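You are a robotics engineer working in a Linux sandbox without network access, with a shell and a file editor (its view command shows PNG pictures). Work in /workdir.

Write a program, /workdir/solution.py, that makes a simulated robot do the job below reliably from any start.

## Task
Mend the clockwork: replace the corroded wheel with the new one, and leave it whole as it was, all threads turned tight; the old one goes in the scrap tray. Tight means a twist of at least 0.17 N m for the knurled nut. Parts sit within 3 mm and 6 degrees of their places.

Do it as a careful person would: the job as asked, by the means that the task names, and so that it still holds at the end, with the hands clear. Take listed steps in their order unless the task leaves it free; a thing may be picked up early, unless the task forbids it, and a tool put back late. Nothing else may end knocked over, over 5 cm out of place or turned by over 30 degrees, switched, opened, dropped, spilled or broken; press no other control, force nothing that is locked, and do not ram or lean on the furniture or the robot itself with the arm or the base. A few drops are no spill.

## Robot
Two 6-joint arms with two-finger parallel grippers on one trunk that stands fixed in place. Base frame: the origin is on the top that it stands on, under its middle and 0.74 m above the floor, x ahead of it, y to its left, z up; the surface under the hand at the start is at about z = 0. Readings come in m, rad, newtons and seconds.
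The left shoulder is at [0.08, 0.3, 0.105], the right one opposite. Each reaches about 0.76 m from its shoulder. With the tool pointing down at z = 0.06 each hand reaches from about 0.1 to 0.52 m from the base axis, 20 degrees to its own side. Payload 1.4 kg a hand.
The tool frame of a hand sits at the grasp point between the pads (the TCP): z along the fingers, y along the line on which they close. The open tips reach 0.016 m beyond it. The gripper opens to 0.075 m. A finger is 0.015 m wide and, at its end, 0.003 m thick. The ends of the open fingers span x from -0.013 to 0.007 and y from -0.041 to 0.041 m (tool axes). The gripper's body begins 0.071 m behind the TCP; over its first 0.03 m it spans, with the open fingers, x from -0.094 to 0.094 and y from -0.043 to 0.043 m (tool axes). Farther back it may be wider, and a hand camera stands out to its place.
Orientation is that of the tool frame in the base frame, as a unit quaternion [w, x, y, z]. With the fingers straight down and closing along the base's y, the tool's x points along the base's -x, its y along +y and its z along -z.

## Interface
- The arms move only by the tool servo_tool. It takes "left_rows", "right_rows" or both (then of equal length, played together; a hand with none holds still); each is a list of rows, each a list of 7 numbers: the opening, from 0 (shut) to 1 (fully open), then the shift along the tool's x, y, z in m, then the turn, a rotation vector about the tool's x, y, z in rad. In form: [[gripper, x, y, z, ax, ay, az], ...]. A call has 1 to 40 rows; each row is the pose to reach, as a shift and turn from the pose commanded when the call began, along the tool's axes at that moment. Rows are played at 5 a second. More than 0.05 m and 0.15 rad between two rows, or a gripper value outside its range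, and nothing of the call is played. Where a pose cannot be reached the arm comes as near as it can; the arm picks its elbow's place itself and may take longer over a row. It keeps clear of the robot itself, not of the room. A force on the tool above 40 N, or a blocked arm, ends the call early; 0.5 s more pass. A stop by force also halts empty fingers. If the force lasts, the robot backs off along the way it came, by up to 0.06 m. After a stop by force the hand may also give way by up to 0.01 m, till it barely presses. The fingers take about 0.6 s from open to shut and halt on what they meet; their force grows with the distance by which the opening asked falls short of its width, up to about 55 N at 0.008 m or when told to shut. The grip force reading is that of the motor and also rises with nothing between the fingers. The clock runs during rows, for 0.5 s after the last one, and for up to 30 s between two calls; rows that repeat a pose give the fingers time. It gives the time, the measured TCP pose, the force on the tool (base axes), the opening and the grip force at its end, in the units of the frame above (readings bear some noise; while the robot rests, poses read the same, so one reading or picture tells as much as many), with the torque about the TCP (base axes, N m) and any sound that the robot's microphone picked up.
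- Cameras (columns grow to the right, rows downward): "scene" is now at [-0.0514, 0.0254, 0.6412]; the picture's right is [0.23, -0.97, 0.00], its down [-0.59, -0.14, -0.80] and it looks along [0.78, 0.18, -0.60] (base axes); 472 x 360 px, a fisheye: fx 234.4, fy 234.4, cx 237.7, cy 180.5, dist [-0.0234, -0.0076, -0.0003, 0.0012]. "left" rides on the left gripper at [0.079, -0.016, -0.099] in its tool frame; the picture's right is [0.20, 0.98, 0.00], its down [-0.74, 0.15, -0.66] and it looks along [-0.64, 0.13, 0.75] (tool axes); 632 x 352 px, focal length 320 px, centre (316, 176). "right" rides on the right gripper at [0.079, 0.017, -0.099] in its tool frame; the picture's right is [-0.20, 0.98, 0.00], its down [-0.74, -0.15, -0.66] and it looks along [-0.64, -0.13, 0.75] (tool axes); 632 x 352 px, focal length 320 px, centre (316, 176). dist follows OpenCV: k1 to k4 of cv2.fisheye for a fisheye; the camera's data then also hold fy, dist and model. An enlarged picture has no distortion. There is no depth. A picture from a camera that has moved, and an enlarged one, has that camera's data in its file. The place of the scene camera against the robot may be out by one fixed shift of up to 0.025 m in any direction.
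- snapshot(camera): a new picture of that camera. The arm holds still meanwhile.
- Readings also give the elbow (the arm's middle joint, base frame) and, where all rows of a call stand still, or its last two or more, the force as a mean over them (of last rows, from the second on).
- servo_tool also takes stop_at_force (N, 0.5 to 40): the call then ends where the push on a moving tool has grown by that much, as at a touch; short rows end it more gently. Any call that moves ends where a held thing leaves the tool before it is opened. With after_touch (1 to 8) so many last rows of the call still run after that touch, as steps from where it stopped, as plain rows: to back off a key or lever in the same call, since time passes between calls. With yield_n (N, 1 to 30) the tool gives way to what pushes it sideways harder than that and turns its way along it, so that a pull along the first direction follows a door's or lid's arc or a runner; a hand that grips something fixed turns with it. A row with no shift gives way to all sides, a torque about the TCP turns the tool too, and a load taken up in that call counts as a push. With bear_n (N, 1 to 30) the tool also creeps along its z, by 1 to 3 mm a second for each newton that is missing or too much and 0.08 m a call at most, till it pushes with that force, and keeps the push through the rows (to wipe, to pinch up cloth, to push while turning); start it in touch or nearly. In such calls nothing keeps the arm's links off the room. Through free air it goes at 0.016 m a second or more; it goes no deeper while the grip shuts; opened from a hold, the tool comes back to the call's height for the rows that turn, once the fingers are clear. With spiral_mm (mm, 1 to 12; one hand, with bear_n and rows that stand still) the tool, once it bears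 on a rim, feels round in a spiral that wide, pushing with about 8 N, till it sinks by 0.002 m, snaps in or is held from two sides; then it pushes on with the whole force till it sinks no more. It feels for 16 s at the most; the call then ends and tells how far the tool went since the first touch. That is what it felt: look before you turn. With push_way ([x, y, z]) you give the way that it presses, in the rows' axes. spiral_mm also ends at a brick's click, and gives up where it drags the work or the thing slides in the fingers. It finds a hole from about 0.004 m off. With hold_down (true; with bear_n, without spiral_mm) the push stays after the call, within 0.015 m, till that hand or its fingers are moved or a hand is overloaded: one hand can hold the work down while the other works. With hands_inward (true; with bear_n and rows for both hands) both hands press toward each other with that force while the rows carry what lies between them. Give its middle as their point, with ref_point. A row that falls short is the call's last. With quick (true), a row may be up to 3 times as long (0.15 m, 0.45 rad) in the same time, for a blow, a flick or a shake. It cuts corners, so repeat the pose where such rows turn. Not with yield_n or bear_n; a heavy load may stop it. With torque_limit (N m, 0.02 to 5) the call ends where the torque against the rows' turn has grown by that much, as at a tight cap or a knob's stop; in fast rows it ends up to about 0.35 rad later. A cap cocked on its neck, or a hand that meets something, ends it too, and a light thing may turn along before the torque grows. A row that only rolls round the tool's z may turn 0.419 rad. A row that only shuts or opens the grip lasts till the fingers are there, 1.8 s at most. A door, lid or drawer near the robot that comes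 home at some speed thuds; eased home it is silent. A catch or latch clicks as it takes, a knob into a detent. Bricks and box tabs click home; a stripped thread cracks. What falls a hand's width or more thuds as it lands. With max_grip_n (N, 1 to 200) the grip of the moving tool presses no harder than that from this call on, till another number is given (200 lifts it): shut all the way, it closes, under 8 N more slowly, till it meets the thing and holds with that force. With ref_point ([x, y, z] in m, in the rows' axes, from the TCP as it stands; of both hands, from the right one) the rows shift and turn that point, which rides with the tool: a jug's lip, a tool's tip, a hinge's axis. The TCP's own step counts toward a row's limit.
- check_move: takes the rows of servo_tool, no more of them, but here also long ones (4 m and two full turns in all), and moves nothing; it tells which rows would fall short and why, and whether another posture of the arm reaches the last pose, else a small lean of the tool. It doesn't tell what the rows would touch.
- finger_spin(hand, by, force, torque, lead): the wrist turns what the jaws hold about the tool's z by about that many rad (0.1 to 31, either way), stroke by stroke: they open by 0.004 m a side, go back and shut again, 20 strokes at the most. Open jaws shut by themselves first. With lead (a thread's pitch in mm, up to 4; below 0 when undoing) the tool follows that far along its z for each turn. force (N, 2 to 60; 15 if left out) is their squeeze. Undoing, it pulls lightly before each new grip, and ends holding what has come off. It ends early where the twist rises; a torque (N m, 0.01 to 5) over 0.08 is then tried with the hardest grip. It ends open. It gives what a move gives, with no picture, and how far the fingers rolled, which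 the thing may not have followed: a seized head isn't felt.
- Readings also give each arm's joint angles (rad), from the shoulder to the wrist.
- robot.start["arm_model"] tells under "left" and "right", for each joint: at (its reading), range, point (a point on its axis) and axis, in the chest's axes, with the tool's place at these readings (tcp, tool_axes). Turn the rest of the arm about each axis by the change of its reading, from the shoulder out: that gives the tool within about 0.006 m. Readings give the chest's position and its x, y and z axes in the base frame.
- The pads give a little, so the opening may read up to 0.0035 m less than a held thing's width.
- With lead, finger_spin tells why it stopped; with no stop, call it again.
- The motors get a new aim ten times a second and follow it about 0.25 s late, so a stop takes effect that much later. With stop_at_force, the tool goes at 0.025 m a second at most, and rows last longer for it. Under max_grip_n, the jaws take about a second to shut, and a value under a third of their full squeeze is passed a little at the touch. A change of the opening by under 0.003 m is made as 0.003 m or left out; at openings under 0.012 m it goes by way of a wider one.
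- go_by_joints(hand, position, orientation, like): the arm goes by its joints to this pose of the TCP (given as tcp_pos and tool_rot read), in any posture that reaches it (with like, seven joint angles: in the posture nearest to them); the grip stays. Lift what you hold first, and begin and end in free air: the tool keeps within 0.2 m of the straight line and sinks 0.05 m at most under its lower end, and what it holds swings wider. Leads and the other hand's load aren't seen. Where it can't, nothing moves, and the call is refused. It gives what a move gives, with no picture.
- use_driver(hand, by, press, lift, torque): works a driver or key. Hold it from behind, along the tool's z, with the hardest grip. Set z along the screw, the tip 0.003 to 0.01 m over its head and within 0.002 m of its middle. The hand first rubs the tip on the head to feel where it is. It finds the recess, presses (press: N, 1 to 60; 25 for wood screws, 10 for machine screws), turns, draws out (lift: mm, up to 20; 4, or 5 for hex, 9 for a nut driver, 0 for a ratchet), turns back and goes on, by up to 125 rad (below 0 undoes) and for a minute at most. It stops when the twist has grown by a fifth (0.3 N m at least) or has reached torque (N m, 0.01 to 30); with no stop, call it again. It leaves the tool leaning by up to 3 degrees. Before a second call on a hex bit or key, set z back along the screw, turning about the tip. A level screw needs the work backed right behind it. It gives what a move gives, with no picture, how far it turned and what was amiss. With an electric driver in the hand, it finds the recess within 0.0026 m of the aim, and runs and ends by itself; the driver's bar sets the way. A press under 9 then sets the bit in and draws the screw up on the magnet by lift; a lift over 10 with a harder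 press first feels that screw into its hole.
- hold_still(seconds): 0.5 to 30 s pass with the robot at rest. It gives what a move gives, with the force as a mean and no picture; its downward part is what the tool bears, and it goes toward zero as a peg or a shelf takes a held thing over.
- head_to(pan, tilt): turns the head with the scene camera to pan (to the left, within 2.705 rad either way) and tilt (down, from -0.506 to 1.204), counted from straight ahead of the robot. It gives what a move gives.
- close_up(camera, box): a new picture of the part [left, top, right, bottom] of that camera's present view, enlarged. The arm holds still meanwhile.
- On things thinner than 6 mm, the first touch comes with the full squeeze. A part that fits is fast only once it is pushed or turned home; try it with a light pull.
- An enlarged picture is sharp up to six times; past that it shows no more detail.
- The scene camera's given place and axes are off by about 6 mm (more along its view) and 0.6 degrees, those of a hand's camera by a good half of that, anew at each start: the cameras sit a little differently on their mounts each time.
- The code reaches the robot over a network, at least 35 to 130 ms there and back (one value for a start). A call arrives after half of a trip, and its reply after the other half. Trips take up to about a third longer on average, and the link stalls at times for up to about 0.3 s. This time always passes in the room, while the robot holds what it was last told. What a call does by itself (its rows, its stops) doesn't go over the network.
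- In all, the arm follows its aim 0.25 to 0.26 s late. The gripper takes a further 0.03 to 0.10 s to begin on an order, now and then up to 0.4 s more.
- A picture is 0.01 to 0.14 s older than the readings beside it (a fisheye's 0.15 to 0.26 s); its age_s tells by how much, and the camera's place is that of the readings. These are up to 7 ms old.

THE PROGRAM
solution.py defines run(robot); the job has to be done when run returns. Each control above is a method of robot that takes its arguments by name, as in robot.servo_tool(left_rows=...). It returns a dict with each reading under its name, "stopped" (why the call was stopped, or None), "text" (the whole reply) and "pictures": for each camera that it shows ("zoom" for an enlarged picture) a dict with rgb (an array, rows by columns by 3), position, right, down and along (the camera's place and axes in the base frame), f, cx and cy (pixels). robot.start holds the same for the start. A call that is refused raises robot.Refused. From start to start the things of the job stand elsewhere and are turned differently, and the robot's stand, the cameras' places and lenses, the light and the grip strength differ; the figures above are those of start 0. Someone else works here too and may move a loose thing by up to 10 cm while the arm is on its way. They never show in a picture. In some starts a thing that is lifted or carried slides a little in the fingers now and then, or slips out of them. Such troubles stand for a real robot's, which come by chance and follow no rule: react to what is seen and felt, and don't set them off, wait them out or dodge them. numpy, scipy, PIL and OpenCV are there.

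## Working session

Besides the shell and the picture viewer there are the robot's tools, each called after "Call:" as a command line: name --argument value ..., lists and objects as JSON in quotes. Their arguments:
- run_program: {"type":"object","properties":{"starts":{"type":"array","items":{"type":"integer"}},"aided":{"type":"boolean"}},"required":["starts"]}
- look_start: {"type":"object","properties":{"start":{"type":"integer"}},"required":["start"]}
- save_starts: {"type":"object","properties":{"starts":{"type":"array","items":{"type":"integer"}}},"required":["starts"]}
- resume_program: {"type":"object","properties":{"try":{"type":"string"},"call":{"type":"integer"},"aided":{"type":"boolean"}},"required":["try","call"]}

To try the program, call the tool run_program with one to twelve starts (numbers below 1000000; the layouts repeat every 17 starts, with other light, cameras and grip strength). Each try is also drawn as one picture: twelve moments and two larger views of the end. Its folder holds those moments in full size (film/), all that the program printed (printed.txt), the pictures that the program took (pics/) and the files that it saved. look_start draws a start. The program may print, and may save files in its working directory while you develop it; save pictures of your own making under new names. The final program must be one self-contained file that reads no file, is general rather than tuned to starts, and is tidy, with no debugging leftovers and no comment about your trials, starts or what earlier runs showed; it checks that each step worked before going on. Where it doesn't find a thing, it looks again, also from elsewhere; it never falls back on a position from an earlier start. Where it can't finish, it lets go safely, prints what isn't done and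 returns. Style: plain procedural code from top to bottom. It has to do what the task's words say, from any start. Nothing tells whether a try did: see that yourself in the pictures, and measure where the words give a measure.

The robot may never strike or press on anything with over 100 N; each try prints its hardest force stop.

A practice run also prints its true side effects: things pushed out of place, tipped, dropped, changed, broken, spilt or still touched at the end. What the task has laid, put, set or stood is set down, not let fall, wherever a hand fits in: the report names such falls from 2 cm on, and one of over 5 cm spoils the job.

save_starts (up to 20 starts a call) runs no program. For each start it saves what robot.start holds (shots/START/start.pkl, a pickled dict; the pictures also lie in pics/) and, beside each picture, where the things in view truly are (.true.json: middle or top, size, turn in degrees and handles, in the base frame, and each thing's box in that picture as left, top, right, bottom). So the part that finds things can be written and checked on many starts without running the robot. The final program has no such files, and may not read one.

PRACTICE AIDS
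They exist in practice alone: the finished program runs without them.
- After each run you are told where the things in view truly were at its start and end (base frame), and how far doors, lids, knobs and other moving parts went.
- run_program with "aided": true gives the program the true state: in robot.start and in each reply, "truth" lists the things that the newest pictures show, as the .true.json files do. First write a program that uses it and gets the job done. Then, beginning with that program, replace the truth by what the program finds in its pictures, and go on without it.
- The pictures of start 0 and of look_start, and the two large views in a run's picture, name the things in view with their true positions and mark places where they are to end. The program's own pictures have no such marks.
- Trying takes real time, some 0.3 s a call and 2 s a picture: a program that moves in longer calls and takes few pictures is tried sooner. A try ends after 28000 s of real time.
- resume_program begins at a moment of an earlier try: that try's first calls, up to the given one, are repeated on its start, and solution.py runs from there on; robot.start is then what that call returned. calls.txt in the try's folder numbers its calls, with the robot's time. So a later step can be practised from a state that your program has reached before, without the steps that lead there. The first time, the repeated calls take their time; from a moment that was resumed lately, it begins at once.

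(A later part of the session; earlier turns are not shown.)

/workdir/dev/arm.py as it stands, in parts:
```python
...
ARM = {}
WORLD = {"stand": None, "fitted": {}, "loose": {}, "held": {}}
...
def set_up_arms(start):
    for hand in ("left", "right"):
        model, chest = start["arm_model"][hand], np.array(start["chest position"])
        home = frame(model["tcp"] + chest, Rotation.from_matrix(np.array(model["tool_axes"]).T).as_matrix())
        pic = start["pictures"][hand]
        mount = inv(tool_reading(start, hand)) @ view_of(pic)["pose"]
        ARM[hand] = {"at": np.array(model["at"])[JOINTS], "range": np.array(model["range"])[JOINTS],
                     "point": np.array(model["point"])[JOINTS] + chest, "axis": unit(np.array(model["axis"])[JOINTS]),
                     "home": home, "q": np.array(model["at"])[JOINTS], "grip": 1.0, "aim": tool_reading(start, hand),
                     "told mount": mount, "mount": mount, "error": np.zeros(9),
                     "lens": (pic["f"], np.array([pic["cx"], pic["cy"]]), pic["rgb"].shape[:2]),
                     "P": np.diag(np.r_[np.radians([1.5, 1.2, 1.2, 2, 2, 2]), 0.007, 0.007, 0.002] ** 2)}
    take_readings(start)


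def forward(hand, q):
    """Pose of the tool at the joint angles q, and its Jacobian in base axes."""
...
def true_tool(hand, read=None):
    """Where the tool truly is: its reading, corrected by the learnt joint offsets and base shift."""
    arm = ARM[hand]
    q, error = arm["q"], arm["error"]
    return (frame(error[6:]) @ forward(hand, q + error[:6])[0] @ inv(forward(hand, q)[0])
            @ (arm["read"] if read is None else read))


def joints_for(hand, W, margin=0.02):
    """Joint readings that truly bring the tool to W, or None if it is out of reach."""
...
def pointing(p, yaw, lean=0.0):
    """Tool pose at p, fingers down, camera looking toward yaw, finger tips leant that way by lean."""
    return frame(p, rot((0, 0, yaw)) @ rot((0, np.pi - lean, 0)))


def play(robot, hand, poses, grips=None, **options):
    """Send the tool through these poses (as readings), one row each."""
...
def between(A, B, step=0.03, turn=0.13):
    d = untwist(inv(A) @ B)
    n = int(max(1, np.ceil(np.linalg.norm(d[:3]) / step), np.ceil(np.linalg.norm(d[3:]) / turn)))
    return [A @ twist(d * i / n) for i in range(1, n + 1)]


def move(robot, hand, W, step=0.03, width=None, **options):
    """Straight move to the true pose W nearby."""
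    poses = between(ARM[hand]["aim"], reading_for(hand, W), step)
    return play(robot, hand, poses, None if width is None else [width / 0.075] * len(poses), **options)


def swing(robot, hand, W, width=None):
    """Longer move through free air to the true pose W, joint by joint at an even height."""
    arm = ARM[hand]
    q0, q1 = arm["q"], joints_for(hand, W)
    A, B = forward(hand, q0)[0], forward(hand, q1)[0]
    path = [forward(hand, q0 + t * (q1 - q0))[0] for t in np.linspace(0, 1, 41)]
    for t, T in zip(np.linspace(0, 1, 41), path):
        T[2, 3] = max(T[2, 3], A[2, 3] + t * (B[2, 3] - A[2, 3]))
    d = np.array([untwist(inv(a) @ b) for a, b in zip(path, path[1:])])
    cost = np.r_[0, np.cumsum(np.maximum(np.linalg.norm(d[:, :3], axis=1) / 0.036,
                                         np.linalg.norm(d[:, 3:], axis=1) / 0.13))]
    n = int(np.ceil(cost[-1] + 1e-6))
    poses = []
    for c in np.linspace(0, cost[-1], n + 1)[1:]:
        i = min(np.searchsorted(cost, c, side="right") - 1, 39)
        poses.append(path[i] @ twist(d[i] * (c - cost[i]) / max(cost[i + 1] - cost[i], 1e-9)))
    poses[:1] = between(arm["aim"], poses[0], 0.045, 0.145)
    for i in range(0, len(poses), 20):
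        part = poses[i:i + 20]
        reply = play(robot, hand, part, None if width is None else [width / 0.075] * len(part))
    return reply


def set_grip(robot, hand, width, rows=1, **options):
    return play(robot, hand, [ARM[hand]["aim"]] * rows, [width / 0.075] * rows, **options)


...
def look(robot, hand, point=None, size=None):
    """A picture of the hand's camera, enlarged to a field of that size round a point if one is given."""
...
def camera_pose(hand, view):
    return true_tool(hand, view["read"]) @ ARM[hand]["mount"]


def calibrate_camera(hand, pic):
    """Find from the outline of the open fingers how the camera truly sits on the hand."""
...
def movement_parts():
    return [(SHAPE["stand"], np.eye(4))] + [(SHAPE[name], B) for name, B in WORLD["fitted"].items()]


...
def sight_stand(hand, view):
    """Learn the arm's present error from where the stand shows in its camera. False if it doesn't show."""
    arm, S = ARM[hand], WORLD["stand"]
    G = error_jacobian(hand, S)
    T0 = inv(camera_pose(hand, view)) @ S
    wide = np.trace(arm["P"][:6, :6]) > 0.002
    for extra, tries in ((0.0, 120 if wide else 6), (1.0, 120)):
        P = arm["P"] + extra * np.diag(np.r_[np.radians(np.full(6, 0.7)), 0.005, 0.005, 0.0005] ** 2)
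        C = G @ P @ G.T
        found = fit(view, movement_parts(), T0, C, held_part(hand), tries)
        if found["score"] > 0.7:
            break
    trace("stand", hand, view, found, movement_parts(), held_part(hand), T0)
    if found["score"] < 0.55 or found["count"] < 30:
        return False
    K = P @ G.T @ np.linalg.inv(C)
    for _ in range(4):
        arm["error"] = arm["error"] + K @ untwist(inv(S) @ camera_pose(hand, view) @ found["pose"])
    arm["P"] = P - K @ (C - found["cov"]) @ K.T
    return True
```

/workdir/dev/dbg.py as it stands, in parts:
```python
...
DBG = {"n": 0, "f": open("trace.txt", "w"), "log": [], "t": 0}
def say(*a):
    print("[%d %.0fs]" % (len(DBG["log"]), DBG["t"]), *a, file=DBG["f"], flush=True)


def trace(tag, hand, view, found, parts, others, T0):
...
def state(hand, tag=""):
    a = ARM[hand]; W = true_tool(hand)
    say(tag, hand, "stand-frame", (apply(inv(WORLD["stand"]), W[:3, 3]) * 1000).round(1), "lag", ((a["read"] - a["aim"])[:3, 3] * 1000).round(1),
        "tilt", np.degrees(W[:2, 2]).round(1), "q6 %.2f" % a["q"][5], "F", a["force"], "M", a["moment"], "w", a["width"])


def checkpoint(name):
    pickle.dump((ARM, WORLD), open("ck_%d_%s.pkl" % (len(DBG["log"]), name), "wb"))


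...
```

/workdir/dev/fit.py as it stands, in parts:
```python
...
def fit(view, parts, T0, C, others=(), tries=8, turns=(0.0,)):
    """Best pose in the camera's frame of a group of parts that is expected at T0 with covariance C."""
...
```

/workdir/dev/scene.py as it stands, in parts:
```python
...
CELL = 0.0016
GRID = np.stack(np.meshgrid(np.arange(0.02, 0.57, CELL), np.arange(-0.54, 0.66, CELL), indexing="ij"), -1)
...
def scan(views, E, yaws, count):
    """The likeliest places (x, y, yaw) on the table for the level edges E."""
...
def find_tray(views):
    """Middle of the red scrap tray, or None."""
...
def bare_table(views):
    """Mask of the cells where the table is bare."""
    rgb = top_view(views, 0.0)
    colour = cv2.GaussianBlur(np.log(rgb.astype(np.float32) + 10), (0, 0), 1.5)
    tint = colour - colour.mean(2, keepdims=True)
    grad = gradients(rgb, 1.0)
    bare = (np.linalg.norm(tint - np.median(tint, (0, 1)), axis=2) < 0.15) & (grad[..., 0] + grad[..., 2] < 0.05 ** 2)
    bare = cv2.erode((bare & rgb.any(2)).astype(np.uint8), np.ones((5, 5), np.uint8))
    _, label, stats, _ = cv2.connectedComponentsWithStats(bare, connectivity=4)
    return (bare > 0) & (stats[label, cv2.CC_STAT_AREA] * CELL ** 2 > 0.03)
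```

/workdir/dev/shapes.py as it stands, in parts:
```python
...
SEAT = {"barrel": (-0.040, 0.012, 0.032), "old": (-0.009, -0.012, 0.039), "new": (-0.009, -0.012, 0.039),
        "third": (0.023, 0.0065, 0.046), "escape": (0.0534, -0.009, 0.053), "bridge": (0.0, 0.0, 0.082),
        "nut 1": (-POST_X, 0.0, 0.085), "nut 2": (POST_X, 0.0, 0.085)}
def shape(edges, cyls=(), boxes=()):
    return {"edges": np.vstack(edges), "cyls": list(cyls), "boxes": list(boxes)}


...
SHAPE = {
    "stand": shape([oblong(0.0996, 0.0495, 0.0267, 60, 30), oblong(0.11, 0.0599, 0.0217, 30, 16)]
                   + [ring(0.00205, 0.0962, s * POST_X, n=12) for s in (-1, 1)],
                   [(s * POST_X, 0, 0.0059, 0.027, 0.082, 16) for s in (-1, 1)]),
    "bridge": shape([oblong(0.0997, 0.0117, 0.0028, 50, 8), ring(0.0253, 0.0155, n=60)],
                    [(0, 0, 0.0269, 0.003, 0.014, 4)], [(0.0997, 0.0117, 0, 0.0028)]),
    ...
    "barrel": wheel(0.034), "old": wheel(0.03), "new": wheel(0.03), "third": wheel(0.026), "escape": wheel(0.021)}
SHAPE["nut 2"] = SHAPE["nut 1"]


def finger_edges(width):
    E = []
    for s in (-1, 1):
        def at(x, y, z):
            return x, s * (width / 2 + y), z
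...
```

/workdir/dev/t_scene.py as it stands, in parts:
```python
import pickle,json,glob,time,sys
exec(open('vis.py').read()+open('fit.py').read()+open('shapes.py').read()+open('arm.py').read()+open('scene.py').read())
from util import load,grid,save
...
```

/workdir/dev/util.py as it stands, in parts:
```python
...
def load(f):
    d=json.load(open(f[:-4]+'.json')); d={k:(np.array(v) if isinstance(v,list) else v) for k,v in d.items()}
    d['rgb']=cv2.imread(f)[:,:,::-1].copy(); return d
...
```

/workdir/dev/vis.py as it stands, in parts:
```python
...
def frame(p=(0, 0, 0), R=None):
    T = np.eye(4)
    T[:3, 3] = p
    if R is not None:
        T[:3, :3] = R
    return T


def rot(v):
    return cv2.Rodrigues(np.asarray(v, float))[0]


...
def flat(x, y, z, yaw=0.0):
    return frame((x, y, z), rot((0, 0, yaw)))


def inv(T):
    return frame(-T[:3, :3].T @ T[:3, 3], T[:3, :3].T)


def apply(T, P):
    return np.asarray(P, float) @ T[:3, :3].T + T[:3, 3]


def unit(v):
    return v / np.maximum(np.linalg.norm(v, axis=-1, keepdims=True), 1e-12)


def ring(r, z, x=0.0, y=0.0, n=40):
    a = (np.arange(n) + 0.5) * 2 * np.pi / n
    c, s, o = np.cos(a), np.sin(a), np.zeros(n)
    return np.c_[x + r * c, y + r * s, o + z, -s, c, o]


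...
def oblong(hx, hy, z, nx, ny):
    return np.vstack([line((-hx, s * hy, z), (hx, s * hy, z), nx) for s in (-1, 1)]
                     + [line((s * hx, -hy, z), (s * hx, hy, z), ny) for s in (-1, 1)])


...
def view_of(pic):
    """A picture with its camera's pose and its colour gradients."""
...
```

View /workdir/pics/m.png

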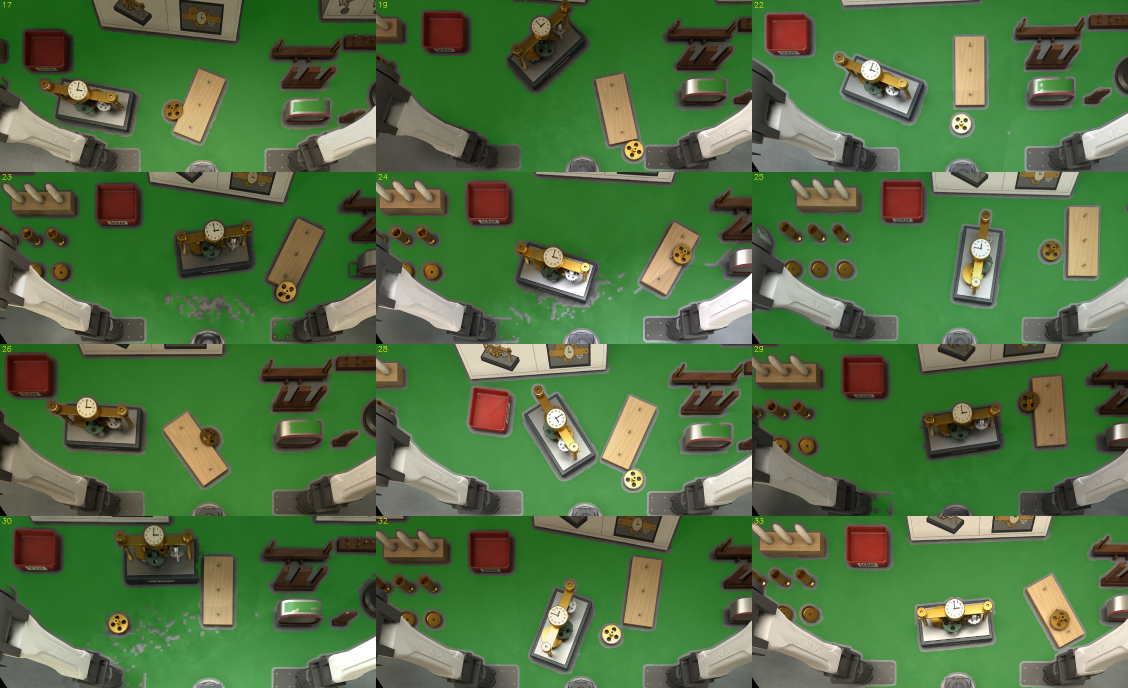

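```bash
cd /workdir/dev
sed -i 's/< 0.05 \*\* 2)/< 0.08 ** 2)/' scene.py
cat > mk <<'E'
#!/bin/sh
cd /workdir/dev; cat vis.py fit.py shapes.py arm.py scene.py plan.py job.py dbg.py $1 > ../solution.py; python3 -m py_compile ../solution.py
E
python3 - <<'E'
s=open('shapes.py').read()
s=s.replace('''SHAPE["nut 2"] = SHAPE["nut 1"]
''','''SHAPE["nut 2"] = SHAPE["nut 1"]

# Where the pads take a part, how wide it is there, how far it reaches, and the top of the pin that it sits on.
GRASP = {"nut 1": (0.0085, 0.025, 0.0125, 0.0962), "nut 2": (0.0085, 0.025, 0.0125, 0.0962),
         "bridge": (0.012, 0.054, 0.027, 0.0962), "escape": (0.015, 0.013, 0.021, 0.088),
         "third": (0.015, 0.013, 0.026, 0.088), "old": (0.015, 0.013, 0.03, 0.088), "new": (0.015, 0.013, 0.03, 0.088)}
''')
open('shapes.py','w').write(s)
s=open('arm.py').read()
s=s.replace('''"home": home,''','''"home": home, "resting": False, "known": False,''')
s=s.replace('''np.radians([1.5, 1.2, 1.2, 2, 2, 2]), 0.007, 0.007, 0.002]''','''np.radians([1.5, 1.2, 1.2, 2, 2, 2]), 0.011, 0.011, 0.002]''')
s=s.replace('''np.linalg.norm(d[:, :3], axis=1) / 0.036,
                                         np.linalg.norm(d[:, 3:], axis=1) / 0.13))]''','''np.linalg.norm(d[:, :3], axis=1) / 0.04,
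                                         np.linalg.norm(d[:, 3:], axis=1) / 0.24))]''')
s=s.replace('''    poses[:1] = between(arm["aim"], poses[0], 0.045, 0.145)
    for i in range(0, len(poses), 20):
        part = poses[i:i + 20]
        reply = play(robot, hand, part, None if width is None else [width / 0.075] * len(part))
    return reply
''','''    for i in range(0, len(poses), 40):
        part = poses[i:i + 40]
        reply = play(robot, hand, part, None if width is None else [width / 0.075] * len(part), quick=True)
    return reply
''')
s=s.replace('''    n = int(np.ceil(cost[-1] + 1e-6))''','''    n = int(np.ceil(cost[-1] + 1e-6))''')
s=s.replace('''    wide = np.trace(arm["P"][:6, :6]) > 0.002
    for extra, tries in ((0.0, 120 if wide else 6), (1.0, 120)):''','''    for extra, tries in ((0.0, 6 if arm["known"] else 150), (1.0, 100)):''')
s=s.replace('''    arm["P"] = P - K @ (C - found["cov"]) @ K.T
''','''    arm.update(P=P - K @ (C - found["cov"]) @ K.T, known=True)
''')
open('arm.py','w').write(s)
E
cat > plan.py <<'E'


# ---------------------------------------------------------------- choosing a hand, a grip and a place

TRAVEL_Z = 0.14
LEANS = (0.0, 0.15, 0.3, 0.45)


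def yaw_of(T):
    return np.arctan2(T[1, 0], T[0, 0])


def heading(W):
    """The way that the camera of a tool at W looks."""
    return np.arctan2(-W[0, 1], W[1, 1])


def from_base(hand, p):
    return np.asarray(p)[..., :2] - ARM[hand]["point"][0][:2]


def bearing(hand, p):
    return np.arctan2(*from_base(hand, p)[::-1])


def raised(W, by):
    return frame((0, 0, by)) @ W


def seat(name):
    return WORLD["stand"] @ frame(SEAT[name])


def clearance(name, P):
    """How far a part that stands at P has to rise to be free."""
    return GRASP[name][3] - P[2, 3] + 0.005 if P[2, 3] > 0.03 else 0.03


def overhead(hand, W, z=TRAVEL_Z, margin=0.04):
    """The pose W at height z, leant outward as little as the arm needs to reach it, or None."""
    x, y = unit(from_base(hand, W[:3, 3]))
    for lean in np.arange(0, 0.65, 0.1):
        H = frame((W[0, 3], W[1, 3], z), rot((y * lean, -x * lean, 0)) @ W[:3, :3])
        if joints_for(hand, H, margin) is not None:
            return H
    return None


def in_the_way(name, P):
    """Points on top of the movement that the gripper has to clear when it holds that part at P."""
    if P[2, 3] < 0.03:
        points = np.vstack([oblong(0.11, 0.06, 0.027, 20, 10), oblong(0.1, 0.027, 0.098, 20, 5)])[:, :3]
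    else:
        points = np.vstack([apply(B, ring(r, top, x, y, 16)[:, :3]) for part, B in movement_parts()
                            for x, y, r, _, top, _ in part["cyls"]])
        points = points[np.linalg.norm(points[:, :2] - SEAT[name][:2], axis=1) > GRASP[name][2] + 0.002]
    return apply(WORLD["stand"], points)


def touches(W, width, points):
    x, y, z = apply(inv(W), points).T
    up = 0.018 - z
    fingers = (up > 0) & (x < 0.012) & (x > -0.0135 - 0.87 * up) & (np.abs(y) < width / 2 + 0.007 + 0.35 * up)
    return (fingers | ((z < -0.063) & (np.abs(x) < 0.105) & (np.abs(y) < 0.055))).any()


def usual_hold(name, lean, side=0.0):
    """Pose of a part in the tool's frame when it is taken with that lean."""
    return inv(pointing((0, 0, GRASP[name][0] + 0.004 * lean), side, lean) @ frame((0.002, 0, -0.01)))


def tool_for(hand, name, P, B, margin=0.04):
    """A tool pose within reach at which the part, held at B, stands at P, or None. Round parts may spin."""
    ahead = bearing(hand, P[:3, 3]) - heading(P @ inv(B))
    points = in_the_way(name, P)
    for spin in [0.0] if name == "bridge" else ahead + np.array([0, 0.4, -0.4, 0.8, -0.8, 1.2, -1.2, 1.6, -1.6]):
        W = P @ flat(0, 0, 0, spin) @ inv(B)
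        if (not touches(W, GRASP[name][1] + 0.014, points)
                and all(joints_for(hand, raised(W, up), margin) is not None for up in (clearance(name, P), 0))
                and overhead(hand, W) is not None):
            return W
    return None


def choose_grip(name, places, hands=("left", "right")):
    """A hand and a hold with which the part can stand at all these places, or None."""
    far = {hand: max(np.linalg.norm(from_base(hand, P[:3, 3])) for P in places) for hand in hands}
    for lean in LEANS:
        for hand in sorted(far, key=far.get):
            for side in (np.pi / 2, -np.pi / 2) if name == "bridge" else (0.0,):
                B = usual_hold(name, lean, side)
                if far[hand] < 0.52 and all(tool_for(hand, name, P, B, 0.09) is not None for P in places):
                    return hand, B
    return None


def footprint(name):
    """Circles (x, radius) that cover a part."""
    if name == "bridge":
        return [(0.0, 0.04)] + [(x, 0.014) for x in (-0.09, -0.065, -0.04, 0.04, 0.065, 0.09)]
    return [(0.0, 0.08 if name == "tray" else GRASP[name][2])]


def free_place(hand, name, B, near):
    """A place on the bare table, close to the point near, where this hand can set the part down, or None."""
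    local = apply(inv(WORLD["stand"]), np.dstack([GRID, np.zeros(GRID.shape[:2])]))
    bare = WORLD["bare"] & ((np.abs(local[..., 0]) > 0.115) | (np.abs(local[..., 1]) > 0.065))
    for other, P in WORLD["loose"].items():
        for x, r in footprint(other):
            bare &= np.linalg.norm(GRID - apply(P, (x, 0, 0))[:2], axis=2) > r
    room = cv2.distanceTransform(np.pad(bare, 1).astype(np.uint8), cv2.DIST_L2, 5)[1:-1, 1:-1] * CELL
    spots = GRID[::6, ::6].reshape(-1, 2)
    out = from_base(hand, spots)
    radius, options = np.linalg.norm(out, axis=1), []
    for turn in (0, 0.5, -0.5, 1, -1, 1.5, -1.5) if name == "bridge" else (0,):
        yaw = np.arctan2(out[:, 1], out[:, 0]) + turn - heading(inv(B))
        gap = np.full(len(spots), 1.0)
        for x, r in footprint(name):
            i, j = np.round((spots + x * np.c_[np.cos(yaw), np.sin(yaw)] - GRID[0, 0]) / CELL).astype(int).T
            gap = np.minimum(gap, room[np.clip(i, 0, len(room) - 1), np.clip(j, 0, room.shape[1] - 1)] - r)
        cost = (np.linalg.norm(spots - near[:2], axis=1) + 6 * np.maximum(0.035 - gap, 0) + 0.02 * abs(turn)
                + 2 * np.maximum(np.abs(radius - 0.28) - 0.08, 0) + 3 * np.maximum(spots[:, 0] - 0.37, 0))
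        ok = (gap > 0.016) & (radius > 0.16) & (radius < 0.44) & (np.linalg.norm(spots, axis=1) > 0.16)
        options += list(np.c_[cost, spots, yaw][ok])
    for _, x, y, yaw in sorted(options, key=lambda option: option[0])[:600]:
        if tool_for(hand, name, flat(x, y, 0, yaw), B, 0.12) is not None:
            return flat(x, y, 0, yaw)
    return None


def nut_grip(name):
    """The hand, the lean and the range of headings that give the longest strokes on a nut."""
    P, best = seat(name), (0.0, None)
    for hand in ARM:
        ahead = bearing(hand, P[:3, 3])
        far = np.linalg.norm(from_base(hand, P[:3, 3]))
        for lean in LEANS if far < 0.52 else ():
            span = 0.0
            while span < 1.99 and all(joints_for(hand, nut_pose(name, ahead + s, lean, 0.008), 0.05) is not None
                                      for s in (span + 0.1, -span - 0.1)):
                span += 0.1
            if span - lean - far > best[0] and tool_for(hand, name, P, usual_hold(name, lean), 0.07) is not None:
                best = (span - lean - far, (hand, lean, ahead - span, ahead + span))
            if span > 1.7:
                break
    return best[1]


def nut_pose(name, yaw, lean, rise):
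    return flat(*seat(name)[:3, 3] + (0, 0, rise), yaw) @ inv(usual_hold(name, lean))
E
cat > job.py <<'E'


# ---------------------------------------------------------------- going about

def rest(robot, hand):
    """Fold an arm out to its side."""
    if not ARM[hand]["resting"]:
        rise(robot, hand)
        way = 1.4 if hand == "left" else -1.4
        swing(robot, hand, pointing((*(ARM[hand]["point"][0][:2] + 0.19 * np.array([np.cos(way), np.sin(way)])), 0.155), way))
        ARM[hand]["resting"] = True


def rise(robot, hand):
    W = true_tool(hand)
    if W[2, 3] < TRAVEL_Z - 0.006:
        move(robot, hand, overhead(hand, W, margin=0.01))


def travel(robot, hand, W, width=None, z=TRAVEL_Z):
    """Bring the tool over the pose W, with the other arm out of the way."""
    rest(robot, "right" if hand == "left" else "left")
    rise(robot, hand)
    ARM[hand]["resting"] = False
    return swing(robot, hand, overhead(hand, W, z, 0.02), width)


def trim(robot, hand, W, within=0.001, axes=(1, 1, 1)):
    """Make up for what the soft arm falls short of the pose W."""
    for _ in range(3):
        short = (W - true_tool(hand))[:3, 3] * axes
        if np.linalg.norm(short) < within or np.linalg.norm(short) > 0.008:
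            break
        play(robot, hand, [frame(0.8 * short) @ ARM[hand]["aim"]])


def lag(hand):
    return (ARM[hand]["read"] - ARM[hand]["aim"])[:3, 3]


def head_zoom(robot, point, size):
    pic = WORLD["lens"]
    Q = apply(inv(WORLD["head"] @ view_of(pic)["pose"]), point)
    half = max(pic["f"] * size / 2 / np.linalg.norm(Q), 40)
    u = unit(Q[:2]) * np.arccos(unit(Q)[2]) * pic["f"] + (pic["cx"], pic["cy"])
    u = np.clip(u, half, np.array(pic["rgb"].shape[1::-1]) - half)
    view = view_of(robot.close_up(camera="scene", box=[float(x) for x in (*(u - half), *(u + half))])["pictures"]["zoom"])
    view["pose"] = WORLD["head"] @ view["pose"]
    return view


def survey(robot):
    for hand in ARM:
        rest(robot, hand)
    robot.head_to(pan=0.0, tilt=0.95)
    WORLD["lens"] = robot.snapshot(camera="scene")["pictures"]["scene"]
    return [head_zoom(robot, (x, y, 0), 0.43) for x in (0.19, 0.39) for y in (-0.33, 0.03, 0.39)]


def meet_stand(robot, hand):
    """A first look of this hand at the whole stand."""
    S = WORLD["stand"]
    yaw = yaw_of(S) + np.pi / 2
    yaw += np.pi * (np.cos(yaw - bearing(hand, S[:3, 3])) < 0)
    out = from_base(hand, S[:3, 3])
    p = S[:2, 3] - 0.035 * np.array([np.cos(yaw), np.sin(yaw)]) - unit(out) * max(np.linalg.norm(out) - 0.4, 0)
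    travel(robot, hand, pointing((*p, 0), yaw), 0.06, 0.16)
    return sight_stand(hand, look(robot, hand))


def stroke(robot, hand, name, lean, a, b, rise_a, rise_b, grip, rate=0.42, **options):
    """Open, go back to the heading a, shut to the width grip, and turn the nut to the heading b."""
    def arc(y0, y1, z0, z1, step):
        n = max(1, int(np.ceil(abs(y1 - y0) / step)))
        return [forward(hand, joints_for(hand, nut_pose(name, y0 + (y1 - y0) * i / n, lean, z0 + (z1 - z0) * i / n), -0.03))[0]
                for i in range(1, n + 1)]
    now = (heading(ARM[hand]["aim"]) - (a + b) / 2 + np.pi) % (2 * np.pi) - np.pi + (a + b) / 2
    back, turn = arc(now, a, rise_a, rise_a, 0.42), arc(a, b, rise_a, rise_b, rate)
    grips = [0.035 / 0.075] * (len(back) + 2) + [grip / 0.075] * (len(turn) + 1)
    return play(robot, hand, [ARM[hand]["aim"]] + back + back[-1:] * 2 + turn, grips, quick=True, **options)
E
cat > e10.py <<'E'


def park(robot, hand, name, P=None):
    B = WORLD["held"][hand][1]
    if P is None: P = free_place(hand, name, B, true_tool(hand)[:3, 3])
    W = tool_for(hand, name, P, B); say("park", name, P[:3, 3], np.degrees(yaw_of(P)))
    travel(robot, hand, W)
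    move(robot, hand, raised(W, 0.012)); state(hand, "low")
    move(robot, hand, raised(W, -0.004), 0.006); state(hand, "down")
    set_grip(robot, hand, GRASP[name][1] + 0.014); del WORLD["held"][hand]; WORLD["loose"][name] = P
    move(robot, hand, raised(W, 0.03)); photo(robot, hand, "parked " + name, P, 2.4 * GRASP[name][2]); photo(robot, hand, "parked " + name, P, None)


def photo(robot, hand, tag, P, size):
    v = look(robot, hand, None if size is None else P[:3, 3] + (0, 0, 0.008), size)
    DBG["n"] += 1; say("p%03d" % DBG["n"], tag, size)
    cv2.imwrite("p%03d.png" % DBG["n"], v["rgb"][:, :, ::-1])
    pickle.dump({"tag": tag, "hand": hand, "pic": DBG["pic"], "free": np.packbits(v["free"]), "cam": camera_pose(hand, v), "P": P, "ARM": ARM, "WORLD": WORLD}, open("p%03d.pkl" % DBG["n"], "wb"))


def main(robot):
    set_up_arms(robot.start)
    for h in ARM: say(h, calibrate_camera(h, robot.start["pictures"][h]))
    WORLD["head"] = np.eye(4)
    views = survey(robot); del WORLD["lens"]
    E = np.vstack([oblong(0.0996, 0.0495, 0.0267, 16, 8), oblong(0.11, 0.0599, 0.0217, 12, 6), oblong(0.0997, 0.0117, 0.085, 12, 1), ring(0.026, 0.0975, n=20)])
    x, y, yaw, _ = scan(views, E, np.arange(0, np.pi, 0.04), 1)[0]
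    S = WORLD["stand"] = flat(x, y, 0, yaw - np.pi); WORLD["bare"] = bare_table(views); tray = find_tray(views)
    WORLD["fitted"] = {n: frame(SEAT[n]) for n in SEAT if n != "new"}
    for name in ("nut 1", "nut 2"):
        hand, lean, a, b = nut_grip(name); say(name, hand, lean, a, b)
        if not ARM[hand]["known"]: meet_stand(robot, hand)
        W = nut_pose(name, a + 0.5, lean, 0)
        travel(robot, hand, W, 0.037); sight_stand(hand, look(robot, hand))
        move(robot, hand, W); sight_stand(hand, look(robot, hand)); state(hand, "at nut")
        del WORLD["fitted"][name]; turns = 0
        for k in range(40):
            up = min(turns, 6) * 0.001
            stroke(robot, hand, name, lean, a, b, up, up + 0.0035, 0.0); turns += (b - a) / 6.283; state(hand, "turns %.1f" % turns)
            if turns > 6:
                move(robot, hand, nut_pose(name, b, lean, 0.014)); state(hand, "pull")
                if lag(hand)[2] > -0.0035: break
                move(robot, hand, nut_pose(name, b, lean, 0.006))
        B = usual_hold(name, lean); WORLD["held"][hand] = name, B
        move(robot, hand, raised(true_tool(hand), 0.006)); rise(robot, hand)
        photo(robot, hand, "held " + name, true_tool(hand) @ B, 0.03); photo(robot, hand, "held " + name, true_tool(hand) @ B, None)
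        park(robot, hand, name)
    for name in ("bridge", "escape", "third", "old"):
        checkpoint(name)
        P = seat(name); T = flat(*tray, 0.004)
        hand, B = choose_grip(name, [P] + ([T] if name == "old" else []))
        if not ARM[hand]["known"]: meet_stand(robot, hand)
        W = tool_for(hand, name, P, B)
        travel(robot, hand, W, GRASP[name][1] + 0.014); sight_stand(hand, look(robot, hand))
        photo(robot, hand, "over " + name, P, 0.07)
        move(robot, hand, W); sight_stand(hand, look(robot, hand)); trim(robot, hand, W); state(hand, "at " + name)
        photo(robot, hand, "at " + name, P, 0.06)
        set_grip(robot, hand, 0); state(hand, "shut"); del WORLD["fitted"][name]; WORLD["held"][hand] = name, B
        move(robot, hand, raised(W, clearance(name, P)), 0.01); state(hand, "lifted")
        sight_stand(hand, look(robot, hand))
        rise(robot, hand)
        photo(robot, hand, "held " + name, true_tool(hand) @ B, 0.06); photo(robot, hand, "held " + name, true_tool(hand) @ B, None)
        park(robot, hand, name, T if name == "old" else None)
    checkpoint("bare")
    for yaw, dx in ((-0.9, 0), (0, 0.0), (0.9, 0.0)):
        p = apply(S, (0.01, 0, 0)); y = yaw_of(S) + np.pi / 2 + yaw; d = 0.03 * np.array([np.cos(y), np.sin(y), 0])
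        travel(robot, "left", pointing(p - d, y), 0.075, 0.125); sight_stand("left", look(robot, "left"))
        photo(robot, "left", "arbors", frame(p + (0, 0, 0.05)), 0.09)
    photo(robot, "left", "arbor", frame(apply(S, (-0.009, -0.012, 0.075))), 0.03)
E
./mk e10.py; cat > t_plan.py <<'E'
import pickle,json,glob,time
exec(''.join(open(f).read() for f in 'vis.py fit.py shapes.py arm.py scene.py plan.py'.split()))
np.set_printoptions(precision=3,suppress=True,linewidth=170)
for s in range(17):
    T={}
    for f in glob.glob(f'/workdir/shots/{s}/pics/*.true.json'):
        for t in json.load(open(f))['things']: T.setdefault(t['name'],t)
    set_up_arms(pickle.load(open(f'/workdir/shots/{s}/start.pkl','rb')))
    c=T['movement stand']; WORLD['stand']=flat(*c['centre'][:2],0,np.radians(c['yaw'])); WORLD["fitted"] = {n: frame(SEAT[n]) for n in SEAT if n != "new"}
    t=time.time(); o=[]
    for n in ('nut 1','nut 2'):
        g=nut_grip(n); o.append('%s %.2f %.1f'%(g[0][0],g[1],g[3]-g[2]) if g else None); del WORLD['fitted'][n]
    for n in ('bridge','escape','third','old','new'):
        pl=[seat(n)]+([flat(*T['scrap tray']['centre'][:2],0.004)] if n=='old' else [flat(*T['new wheel']['centre'][:2],0)] if n=='new' else [])
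        g=choose_grip(n,pl); WORLD['fitted'].pop(n,0)
        o.append(None if g is None else '%s %s %.2f %s'%(n[:3],g[0][0],np.arccos(-g[1][2,2]),[round(float((heading(tool_for(g[0],n,P,g[1]))-bearing(g[0],P[:3,3])+np.pi)%6.283-np.pi),1) for P in pl]))
    print(s,o,'%.1f'%(time.time()-t))
E
python3 t_plan.py
```

```text
0 ['l 0.00 4.0', 'l 0.00 4.0', 'bri l 0.00 [-0.3]', 'esc l 0.00 [1.2]', 'thi l 0.00 [0.0]', 'old l 0.00 [0.0, 0.0]', 'new l 0.00 [0.0, 0.0]'] 0.2
1 ['l 0.00 4.0', 'l 0.15 4.0', 'bri l 0.00 [0.5]', 'esc l 0.00 [1.2]', 'thi l 0.00 [0.0]', 'old l 0.00 [0.0, 0.0]', 'new l 0.00 [0.0, 0.0]'] 0.3
2 ['l 0.00 4.0', 'l 0.45 2.6', 'bri l 0.00 [1.3]', 'esc l 0.15 [0.0]', 'thi l 0.00 [1.2]', 'old l 0.00 [0.0, 0.0]', 'new l 0.00 [0.0, 1.2]'] 0.5
3 ['l 0.00 4.0', 'r 0.00 4.0', 'bri r 0.00 [-1.5]', 'esc r 0.00 [0.0]', 'thi r 0.00 [0.0]', 'old l 0.00 [0.0, 0.0]', 'new r 0.00 [0.0, 0.0]'] 0.8
4 ['l 0.00 4.0', 'l 0.15 4.0', 'bri l 0.00 [0.6]', 'esc l 0.00 [1.6]', 'thi l 0.00 [0.0]', 'old l 0.00 [0.0, 0.0]', 'new l 0.00 [0.0, 0.0]'] 0.4
5 ['l 0.00 4.0', 'l 0.00 4.0', 'bri l 0.00 [-0.1]', 'esc l 0.00 [1.2]', 'thi l 0.00 [0.0]', 'old l 0.00 [0.0, 0.8]', 'new l 0.00 [0.0, 0.0]'] 0.6
6 ['l 0.00 4.0', 'r 0.00 4.0', 'bri r 0.15 [-0.7]', 'esc r 0.00 [0.4]', 'thi r 0.00 [0.0]', 'old l 0.00 [0.0, 0.0]', 'new r 0.00 [0.0, 0.0]'] 0.9
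7 ['l 0.00 4.0', 'r 0.00 4.0', 'bri l 0.00 [0.6]', 'esc l 0.00 [1.6]', 'thi l 0.00 [0.0]', 'old l 0.00 [0.0, 0.0]', 'new r 0.15 [0.0, 0.0]'] 0.6
8 ['r 0.00 4.0', 'r 0.00 4.0', 'bri r 0.00 [0.5]', 'esc r 0.00 [1.2]', 'thi r 0.00 [0.0]', 'old l 0.00 [1.2, 0.0]', 'new r 0.00 [0.0, 0.0]'] 0.7
9 ['l 0.00 4.0', 'l 0.00 4.0', 'bri l 0.00 [-0.1]', 'esc l 0.00 [1.2]', 'thi l 0.00 [0.0]', 'old l 0.00 [0.0, 0.8]', 'new l 0.00 [0.0, 0.0]'] 0.5
10 ['l 0.00 4.0', 'r 0.00 4.0', 'bri l 0.00 [1.6]', 'esc r 0.00 [0.8]', 'thi l 0.00 [0.0]', 'old l 0.00 [0.0, 0.0]', 'new r 0.00 [0.8, 0.0]'] 0.5
11 ['l 0.00 4.0', 'l 0.00 4.0', 'bri l 0.00 [-0.2]', 'esc l 0.00 [1.2]', 'thi l 0.00 [0.0]', 'old l 0.00 [0.0, 0.0]', 'new l 0.00 [0.0, 0.8]'] 0.4
12 ['l 0.00 4.0', 'r 0.00 4.0', 'bri r 0.00 [-0.8]', 'esc r 0.00 [0.4]', 'thi r 0.00 [0.0]', 'old l 0.00 [0.0, 0.0]', 'new r 0.00 [0.0, 0.0]'] 0.3
13 ['l 0.00 4.0', 'l 0.15 3.0', 'bri l 0.15 [0.4]', 'esc l 0.00 [1.6]', 'thi l 0.00 [1.2]', 'old l 0.00 [0.0, 0.8]', 'new l 0.00 [0.0, 0.0]'] 0.6
14 ['l 0.00 4.0', 'l 0.00 4.0', 'bri l 0.00 [0.8]', 'esc l 0.15 [-0.4]', 'thi l 0.00 [0.0]', 'old l 0.00 [0.0, 0.0]', 'new l 0.00 [0.0, 0.0]'] 0.2
15 ['l 0.00 4.0', 'l 0.00 4.0', 'bri l 0.00 [-0.9]', 'esc l 0.00 [-0.8]', 'thi l 0.00 [0.0]', 'old l 0.00 [0.0, 0.0]', 'new r 0.00 [0.0, 0.0]'] 0.3
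16 ['l 0.00 4.0', 'r 0.00 4.0', 'bri l 0.00 [1.2]', 'esc r 0.00 [0.0]', 'thi r 0.00 [0.0]', 'old l 0.00 [0.0, 0.0]', 'new r 0.00 [0.0, 0.0]'] 0.3
```

Call:
run_program --starts '[24]'

```text
start 24: the program ran to its end; ended at 279 s after 180 calls; force stops 0; side effects: none; picture: runs/014_start24/film.png
truly, at the start (base frame, m): movement stand middle [0.23, 0.073, 0.048], turned -108.0 degrees; spring barrel middle [0.253, 0.108, 0.043], turned -108.0 degrees; third wheel middle [0.229, 0.049, 0.059], turned -108.0 degrees; escape wheel middle [0.205, 0.025, 0.066], turned -108.0 degrees; new wheel middle [0.283, -0.309, 0.025], turned -169.0 degrees; dial bridge middle [0.23, 0.073, 0.09], turned -108.0 degrees; knurled nut middle [0.256, 0.157, 0.091], turned -108.0 degrees; knurled nut middle [0.203, -0.011, 0.091], turned -108.0 degrees; corroded wheel middle [0.221, 0.085, 0.052], turned -108.0 degrees; movement scrap top [0.445, 0.28, 0.004], turned -90.0 degrees; scrap tray middle [0.445, 0.28, 0.011], turned -90.0 degrees; peg board middle [0.277, -0.276, 0.012], turned -120.0 degrees; dinner candle middle [0.45, 0.45, 0.038], turned -90.0 degrees; short candle cup middle [0.34, 0.465, 0.018], turned -90.0 degrees; dinner candle middle [0.45, 0.51, 0.038], turned -90.0 degrees; lens board middle [0.35, -0.51, 0.037], turned 0.0 degrees
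truly, at the end (base frame, m): movement stand middle [0.23, 0.073, 0.048], turned -108.0 degrees; spring barrel middle [0.253, 0.108, 0.043], turned -108.0 degrees; third wheel middle [0.359, 0.008, 0.013], turned -76.0 degrees; escape wheel middle [0.11, 0.111, 0.013], turned 126.0 degrees; new wheel middle [0.283, -0.309, 0.025], turned -169.0 degrees; dial bridge middle [0.26, 0.338, 0.008], turned -136.0 degrees; knurled nut middle [0.27, 0.251, 0.007], turned 157.0 degrees; knurled nut middle [0.203, -0.094, 0.007], turned -153.0 degrees; corroded wheel middle [0.453, 0.28, 0.017], turned -58.0 degrees; movement scrap top [0.445, 0.28, 0.004], turned -90.0 degrees; eye hood middle [0.249, -0.51, 0.031], turned 0.0 degrees; dividing fin middle [0.24, -0.65, 0.03], turned -90.0 degrees; lens board middle [0.35, -0.51, 0.037], turned 0.0 degrees; peg board middle [0.277, -0.276, 0.012], turned -120.0 degrees; scrap tray middle [0.445, 0.28, 0.011], turned -90.0 degrees; card carrier middle [0.44, -0.51, 0.029], turned 0.0 degrees
```

```bash
cd /workdir; grep -v "turns [0-4]" runs/014_start24/trace.txt | grep -v "\] p0" | cut -c1-170 | sed 's/stand-frame//' | head -90
```

```text
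[0 0s] left 0.7827017897723809
[0 0s] right 0.8945044221546935
[12 9s] nut 1 left 0.0 -2.597977527456154 1.4020224725438468
[14 16s] v001 stand left s 0.69 n 418 d [13.8 -6.2  2.7] [ 0.4 -3.   1. ]
[16 22s] v002 stand left s 0.66 n 432 d [0.8 0.5 1.1] [-0.   0.3 -0.1]
[18 25s] v003 stand left s 0.56 n 393 d [-0.5 -0.9  0.1] [-0.1 -0.5  0.1]
[18 25s] at nut left  [-89.9  -0.2 104.6] lag [-1.3  1.   1.2] tilt [0.5 0.1] q6 -1.28 F [ 0.6 -0.5  0.9] M [ 0.02  0.   -0.01] w 0.037
[26 70s] turns 5.1 left  [-86.2  -1.2 106. ] lag [-1.3  0.5 -5.7] tilt [-0.8  0.7] q6 1.86 F [ 3.7 -1.   0.2] M [-0.26 -0.19 -0.08] w 0.0235
[27 75s] turns 5.7 left  [-87.1  -1.  107. ] lag [-0.8  1.3 -5.3] tilt [-0.8  0.7] q6 1.86 F [ 1.3 -0.2  0.6] M [-0.15 -0.38 -0.03] w 0.0235
[28 81s] turns 6.4 left  [-86.7  -0.6 110.8] lag [-0.7  0.8 -2. ] tilt [-0.2  0.7] q6 1.87 F [ 2.5 -0.3  0.8] M [ 0.05 -0.06 -0.07] w 0.0235
[29 82s] pull left  [-86.9  -1.2 113.8] lag [-1.1  1.2 -3.9] tilt [-0.5  0.7] q6 1.87 F [ 0.   0.2 -1.4] M [ 0.   -0.01 -0.03] w 0.0235
[31 88s] turns 7.0 left  [-89.5  -1.1 108.9] lag [-0.3  3.6 -4.3] tilt [0.4 1.4] q6 1.82 F [ 1.4  0.1 -0.2] M [ 0.08 -0.08 -0.49] w 0.0234
[32 89s] pull left  [-89.7  -2.  110.1] lag [-1.   4.1 -7.6] tilt [0.2 1.2] q6 1.84 F [-0.6 -1.3 -1.4] M [ 0.07 -0.11 -0.03] w 0.0234
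[34 96s] turns 7.6 left  [-86.3  -0.3 111.7] lag [-0.5  0.4 -1.3] tilt [-0.2 -0. ] q6 1.87 F [ 3.8 -0.8  1.7] M [ 0.05 -0.02 -0.05] w 0.0237
[35 96s] pull left  [-86.1  -0.9 115. ] lag [-1.1  0.4 -2.6] tilt [-0.2  0.1] q6 1.87 F [-1.8  2.1 -2.8] M [-0.01 -0.02 -0.04] w 0.0237
[39 98s] park nut 1 [0.2696 0.2568 0.    ] -11.651381229880336
[41 102s] low left  [-183.   -22.2   31.2] lag [1.2 2.2 0.7] tilt [0.4 0.1] q6 0.02 F [0.2 1.3 0.7] M [0.01 0.   0.  ] w 0.0237
[42 103s] down left  [-182.8  -22.5   17.1] lag [0.8 2.  2.6] tilt [0.4 0.2] q6 0.03 F [ 1.4 -0.2  4.7] M [ 0.07 -0.03  0.04] w 0.0237
[46 104s] nut 2 right 0.0 -0.9080675307044874 3.0919324692955135
[50 113s] v008 stand right s 0.72 n 430 d [11.6  3.6  0.8] [-0.3 -1.8 -0.8]
[52 117s] v009 stand right s 0.70 n 269 d [ 0.7 -0.3 -1.2] [ 0.5 -0.5  0.2]
[54 120s] v010 stand right s 0.73 n 223 d [-0.3 -1.8  0.4] [-0.1  0.2  0.4]
[54 120s] at nut right  [ 88.5   0.6 101. ] lag [ 0.6 -0.6 -2.1] tilt [ 0.1 -0.1] q6 1.37 F [1.4 0.2 1.7] M [0.05 0.03 0.01] w 0.037
[62 165s] turns 5.1 right  [ 87.4   1.4 108. ] lag [-0.5  0.3 -3.3] tilt [-0.4 -0.4] q6 -1.87 F [1.1 1.7 0.3] M [ 0.32  0.02 -0.07] w 0.0234
[63 170s] turns 5.7 right  [ 87.2  -0.7 109.8] lag [-2.5  1.  -2.3] tilt [-0.8 -0.2] q6 -1.88 F [1.2 3.6 0.1] M [ 0.14  0.08 -0.09] w 0.0234
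[64 176s] turns 6.4 right  [ 86.9   1.2 111.1] lag [-0.6  0.8 -1.5] tilt [-0.4 -0.4] q6 -1.88 F [1.3 2.5 1.2] M [ 0.04  0.   -0.04] w 0.0234
[65 177s] pull right  [ 87.9   1.2 115.2] lag [-0.9 -0.2 -2.2] tilt [-0.4 -0.4] q6 -1.88 F [-0.3 -0.1 -1.5] M [ 0.   -0.02  0.  ] w 0.0234
[69 178s] park nut 2 [ 0.212  -0.0888  0.    ] 54.27542480110498
[71 183s] low right  [168.   20.6  30.5] lag [-0.9 -0.2 -0.1] tilt [0.2 0.1] q6 0.69 F [ 0.3 -0.2  1.5] M [-0.01  0.06  0.03] w 0.0234
[72 184s] down right  [167.7  22.1  18.2] lag [ 0.7 -0.3  3.7] tilt [0.2 0.1] q6 0.69 F [-1.7 -1.   3.2] M [-0.01 -0.02 -0.02] w 0.0234
[80 195s] v015 stand left s 0.72 n 336 d [ 0.4  0.1 -1.3] [0.5 0.2 0.1]
[83 196s] v017 stand left s 0.67 n 316 d [-0.4 -0.2 -0.6] [-0.  -0.1 -0.1]
[84 198s] at bridge left  [  0.3  -1.9 104.3] lag [1.  0.1 2.4] tilt [-0.1  0. ] q6 0.57 F [ 0.7 -0.5  0.2] M [0.   0.04 0.03] w 0.0675
[86 200s] shut left  [  0.5  -2.2 104.2] lag [ 0.6 -0.   2.3] tilt [ 0.1 -0. ] q6 0.58 F [-0.1  2.1  0.1] M [-0.04  0.03 -0.01] w 0.0528
[87 201s] lifted left  [  0.2  -1.8 119.3] lag [ 0.2 -0.3 -3.9] tilt [-0.1  0.1] q6 0.58 F [-0.2  1.  -1.9] M [-0.04  0.02 -0.02] w 0.0528
[88 201s] v019 stand left s 0.63 n 172 d [ 0.1 -0.7  0.7] [-0.1 -0.1 -0.1]
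[91 202s] park bridge [0.26   0.3432 0.    ] -135.1012313766926
[93 206s] low left  [-261.6  -57.    36.1] lag [-0.7 -0.1  2.2] tilt [0.2 0.2] q6 -0.83 F [0.  0.1 1.4] M [0.02 0.02 0.02] w 0.0528
[94 208s] down left  [-261.3  -57.1   21.1] lag [-0.9 -0.3  3.1] tilt [0.1 0.2] q6 -0.83 F [ 0.8 -0.1  4.2] M [-0.28  0.42  0.  ] w 0.0528
[101 213s] v024 stand left s 0.74 n 307 d [ 0.5  0.5 -0.1] [0.1 0.1 0.1]
[104 215s] v026 stand left s 0.73 n 284 d [-0.5 -0.3 -0.2] [0.  0.  0.1]
[107 217s] at escape left  [ 55.3 -10.3  80.8] lag [ 0.1 -1.9  9.9] tilt [ 0.5 -1.3] q6 1.51 F [ 0.2 -1.7  6.6] M [ 0.12 -0.04  0.02] w 0.0269
[109 218s] shut left  [ 55.  -11.3  80.5] lag [-0.7 -1.4  9.6] tilt [ 0.1 -1.3] q6 1.50 F [-0.3 -0.8  5. ] M [ 0.13  0.01 -0.01] w 0.0126
[110 220s] lifted left  [ 55.6 -12.  117.4] lag [-1.7 -0.2 -0.6] tilt [-0.6 -0.1] q6 1.51 F [ 1.   0.9 -1.8] M [ 0.    0.02 -0.02] w 0.0126
[111 220s] v028 stand left s 0.84 n 236 d [ 0.8 -0.6  0.4] [ 0.   0.  -0.2]
[114 221s] park escape [0.116  0.1128 0.    ] -73.37379049956849
[116 225s] low left  [  -0.1 -126.    38. ] lag [ 0.7 -1.   1. ] tilt [ 0.3 -0.1] q6 -0.26 F [-0.5 -3.   1.1] M [0.01 0.04 0.02] w 0.0126
[117 227s] down left  [   0.6 -125.8   28.7] lag [ 0.7 -1.7  7.8] tilt [ 0.2 -0.1] q6 -0.26 F [-1.3 -1.4  9.4] M [0.04 0.02 0.  ] w 0.0126
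[124 231s] v033 stand left s 0.66 n 281 d [1.  1.  0.3] [-0.1  0.3  0. ]
[127 234s] v035 stand left s 0.60 n 275 d [-0.9  0.9 -0.3] [ 0.  -0.2  0.2]
[130 237s] at third left  [22.7  3.5 73.3] lag [-5.1 -1.6  8.3] tilt [-0.1 -0.6] q6 0.05 F [-0.1 -2.5  7.5] M [ 0.1  -0.04  0.05] w 0.0267
[132 238s] shut left  [21.8  3.8 73.3] lag [-4.5 -0.8  8.3] tilt [-0.3 -0.4] q6 0.05 F [-1.6  0.4  4.8] M [ 0.04 -0.05  0.03] w 0.0126
[133 240s] lifted left  [ 21.9   3.3 115.1] lag [-1.6  0.4 -2.9] tilt [-0.5  0.1] q6 0.05 F [ 0.2  0.5 -1.7] M [-0.02  0.05 -0.03] w 0.0126
[134 240s] v037 stand left s 0.65 n 241 d [-0.3 -0.9  0.7] [-0.1 -0.2 -0.5]
[137 242s] park third [0.3656 0.0168 0.    ] -42.830668784141444
[139 245s] low left  [ 22.1 138.3  36.4] lag [-0.  -0.7 -0.5] tilt [ 0.  -0.2] q6 0.39 F [-6.1  6.5 -2.2] M [ 0.   -0.07 -0.05] w 0.0126
[140 246s] down left  [ 22.3 139.   26.1] lag [ 0.5 -1.1  5.1] tilt [ 0.1 -0.2] q6 0.39 F [ 0.5 -1.2  4.2] M [ 0.05 -0.01  0.  ] w 0.0126
[147 251s] v042 stand left s 0.69 n 321 d [ 0.1  0.3 -0.5] [0.1 0.1 0.2]
[150 254s] v044 stand left s 0.60 n 306 d [ 1.1 -0.9 -0.5] [0.1 0.1 0.2]
[153 258s] at old left  [-10.2 -13.3  66.3] lag [ 0.8 -0.1  7.9] tilt [-0.  -0.4] q6 0.04 F [ 1.  -1.1  6.7] M [0.02 0.02 0.  ] w 0.0267
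[155 259s] shut left  [-10.2 -13.9  66.3] lag [0.2 0.  7.8] tilt [-0.  -0.4] q6 0.04 F [0.4 0.4 5.2] M [ 0.1   0.07 -0.04] w 0.0126
[156 260s] lifted left  [-11.7 -14.6 114.5] lag [-0.4  1.8 -3.6] tilt [-0.4  0.2] q6 0.04 F [-0.6  0.  -2. ] M [-0.04  0.02 -0.02] w 0.0126
[157 260s] v046 stand left s 0.70 n 255 d [-0.5  0.2  0.4] [-0.2  0.1 -0.1]
[160 262s] park old [0.4544 0.292  0.004 ] 0.0
[162 266s] low left  [-267.4  145.    40.3] lag [ 0.8  0.1 -0.7] tilt [0.5 0.1] q6 0.03 F [ 4.2 -0.2  0.2] M [0.   0.04 0.02] w 0.0126
[163 267s] down left  [-267.4  145.1   29. ] lag [0.9 0.1 4.2] tilt [0.6 0.1] q6 0.03 F [ 2.9 -0.8  2.4] M [0.06 0.07 0.03] w 0.0126
[170 273s] v051 stand left s 0.72 n 279 d [0.2 0.1 0.2] [-0.  -0.1 -0. ]
[174 276s] v053 stand left s 0.74 n 320 d [-1.   0.4 -0.5] [-0.  -0.   0.3]
[178 278s] v055 stand left s 0.80 n 271 d [-0.4 -0.4 -0.1] [-0. -0. -0.]
```

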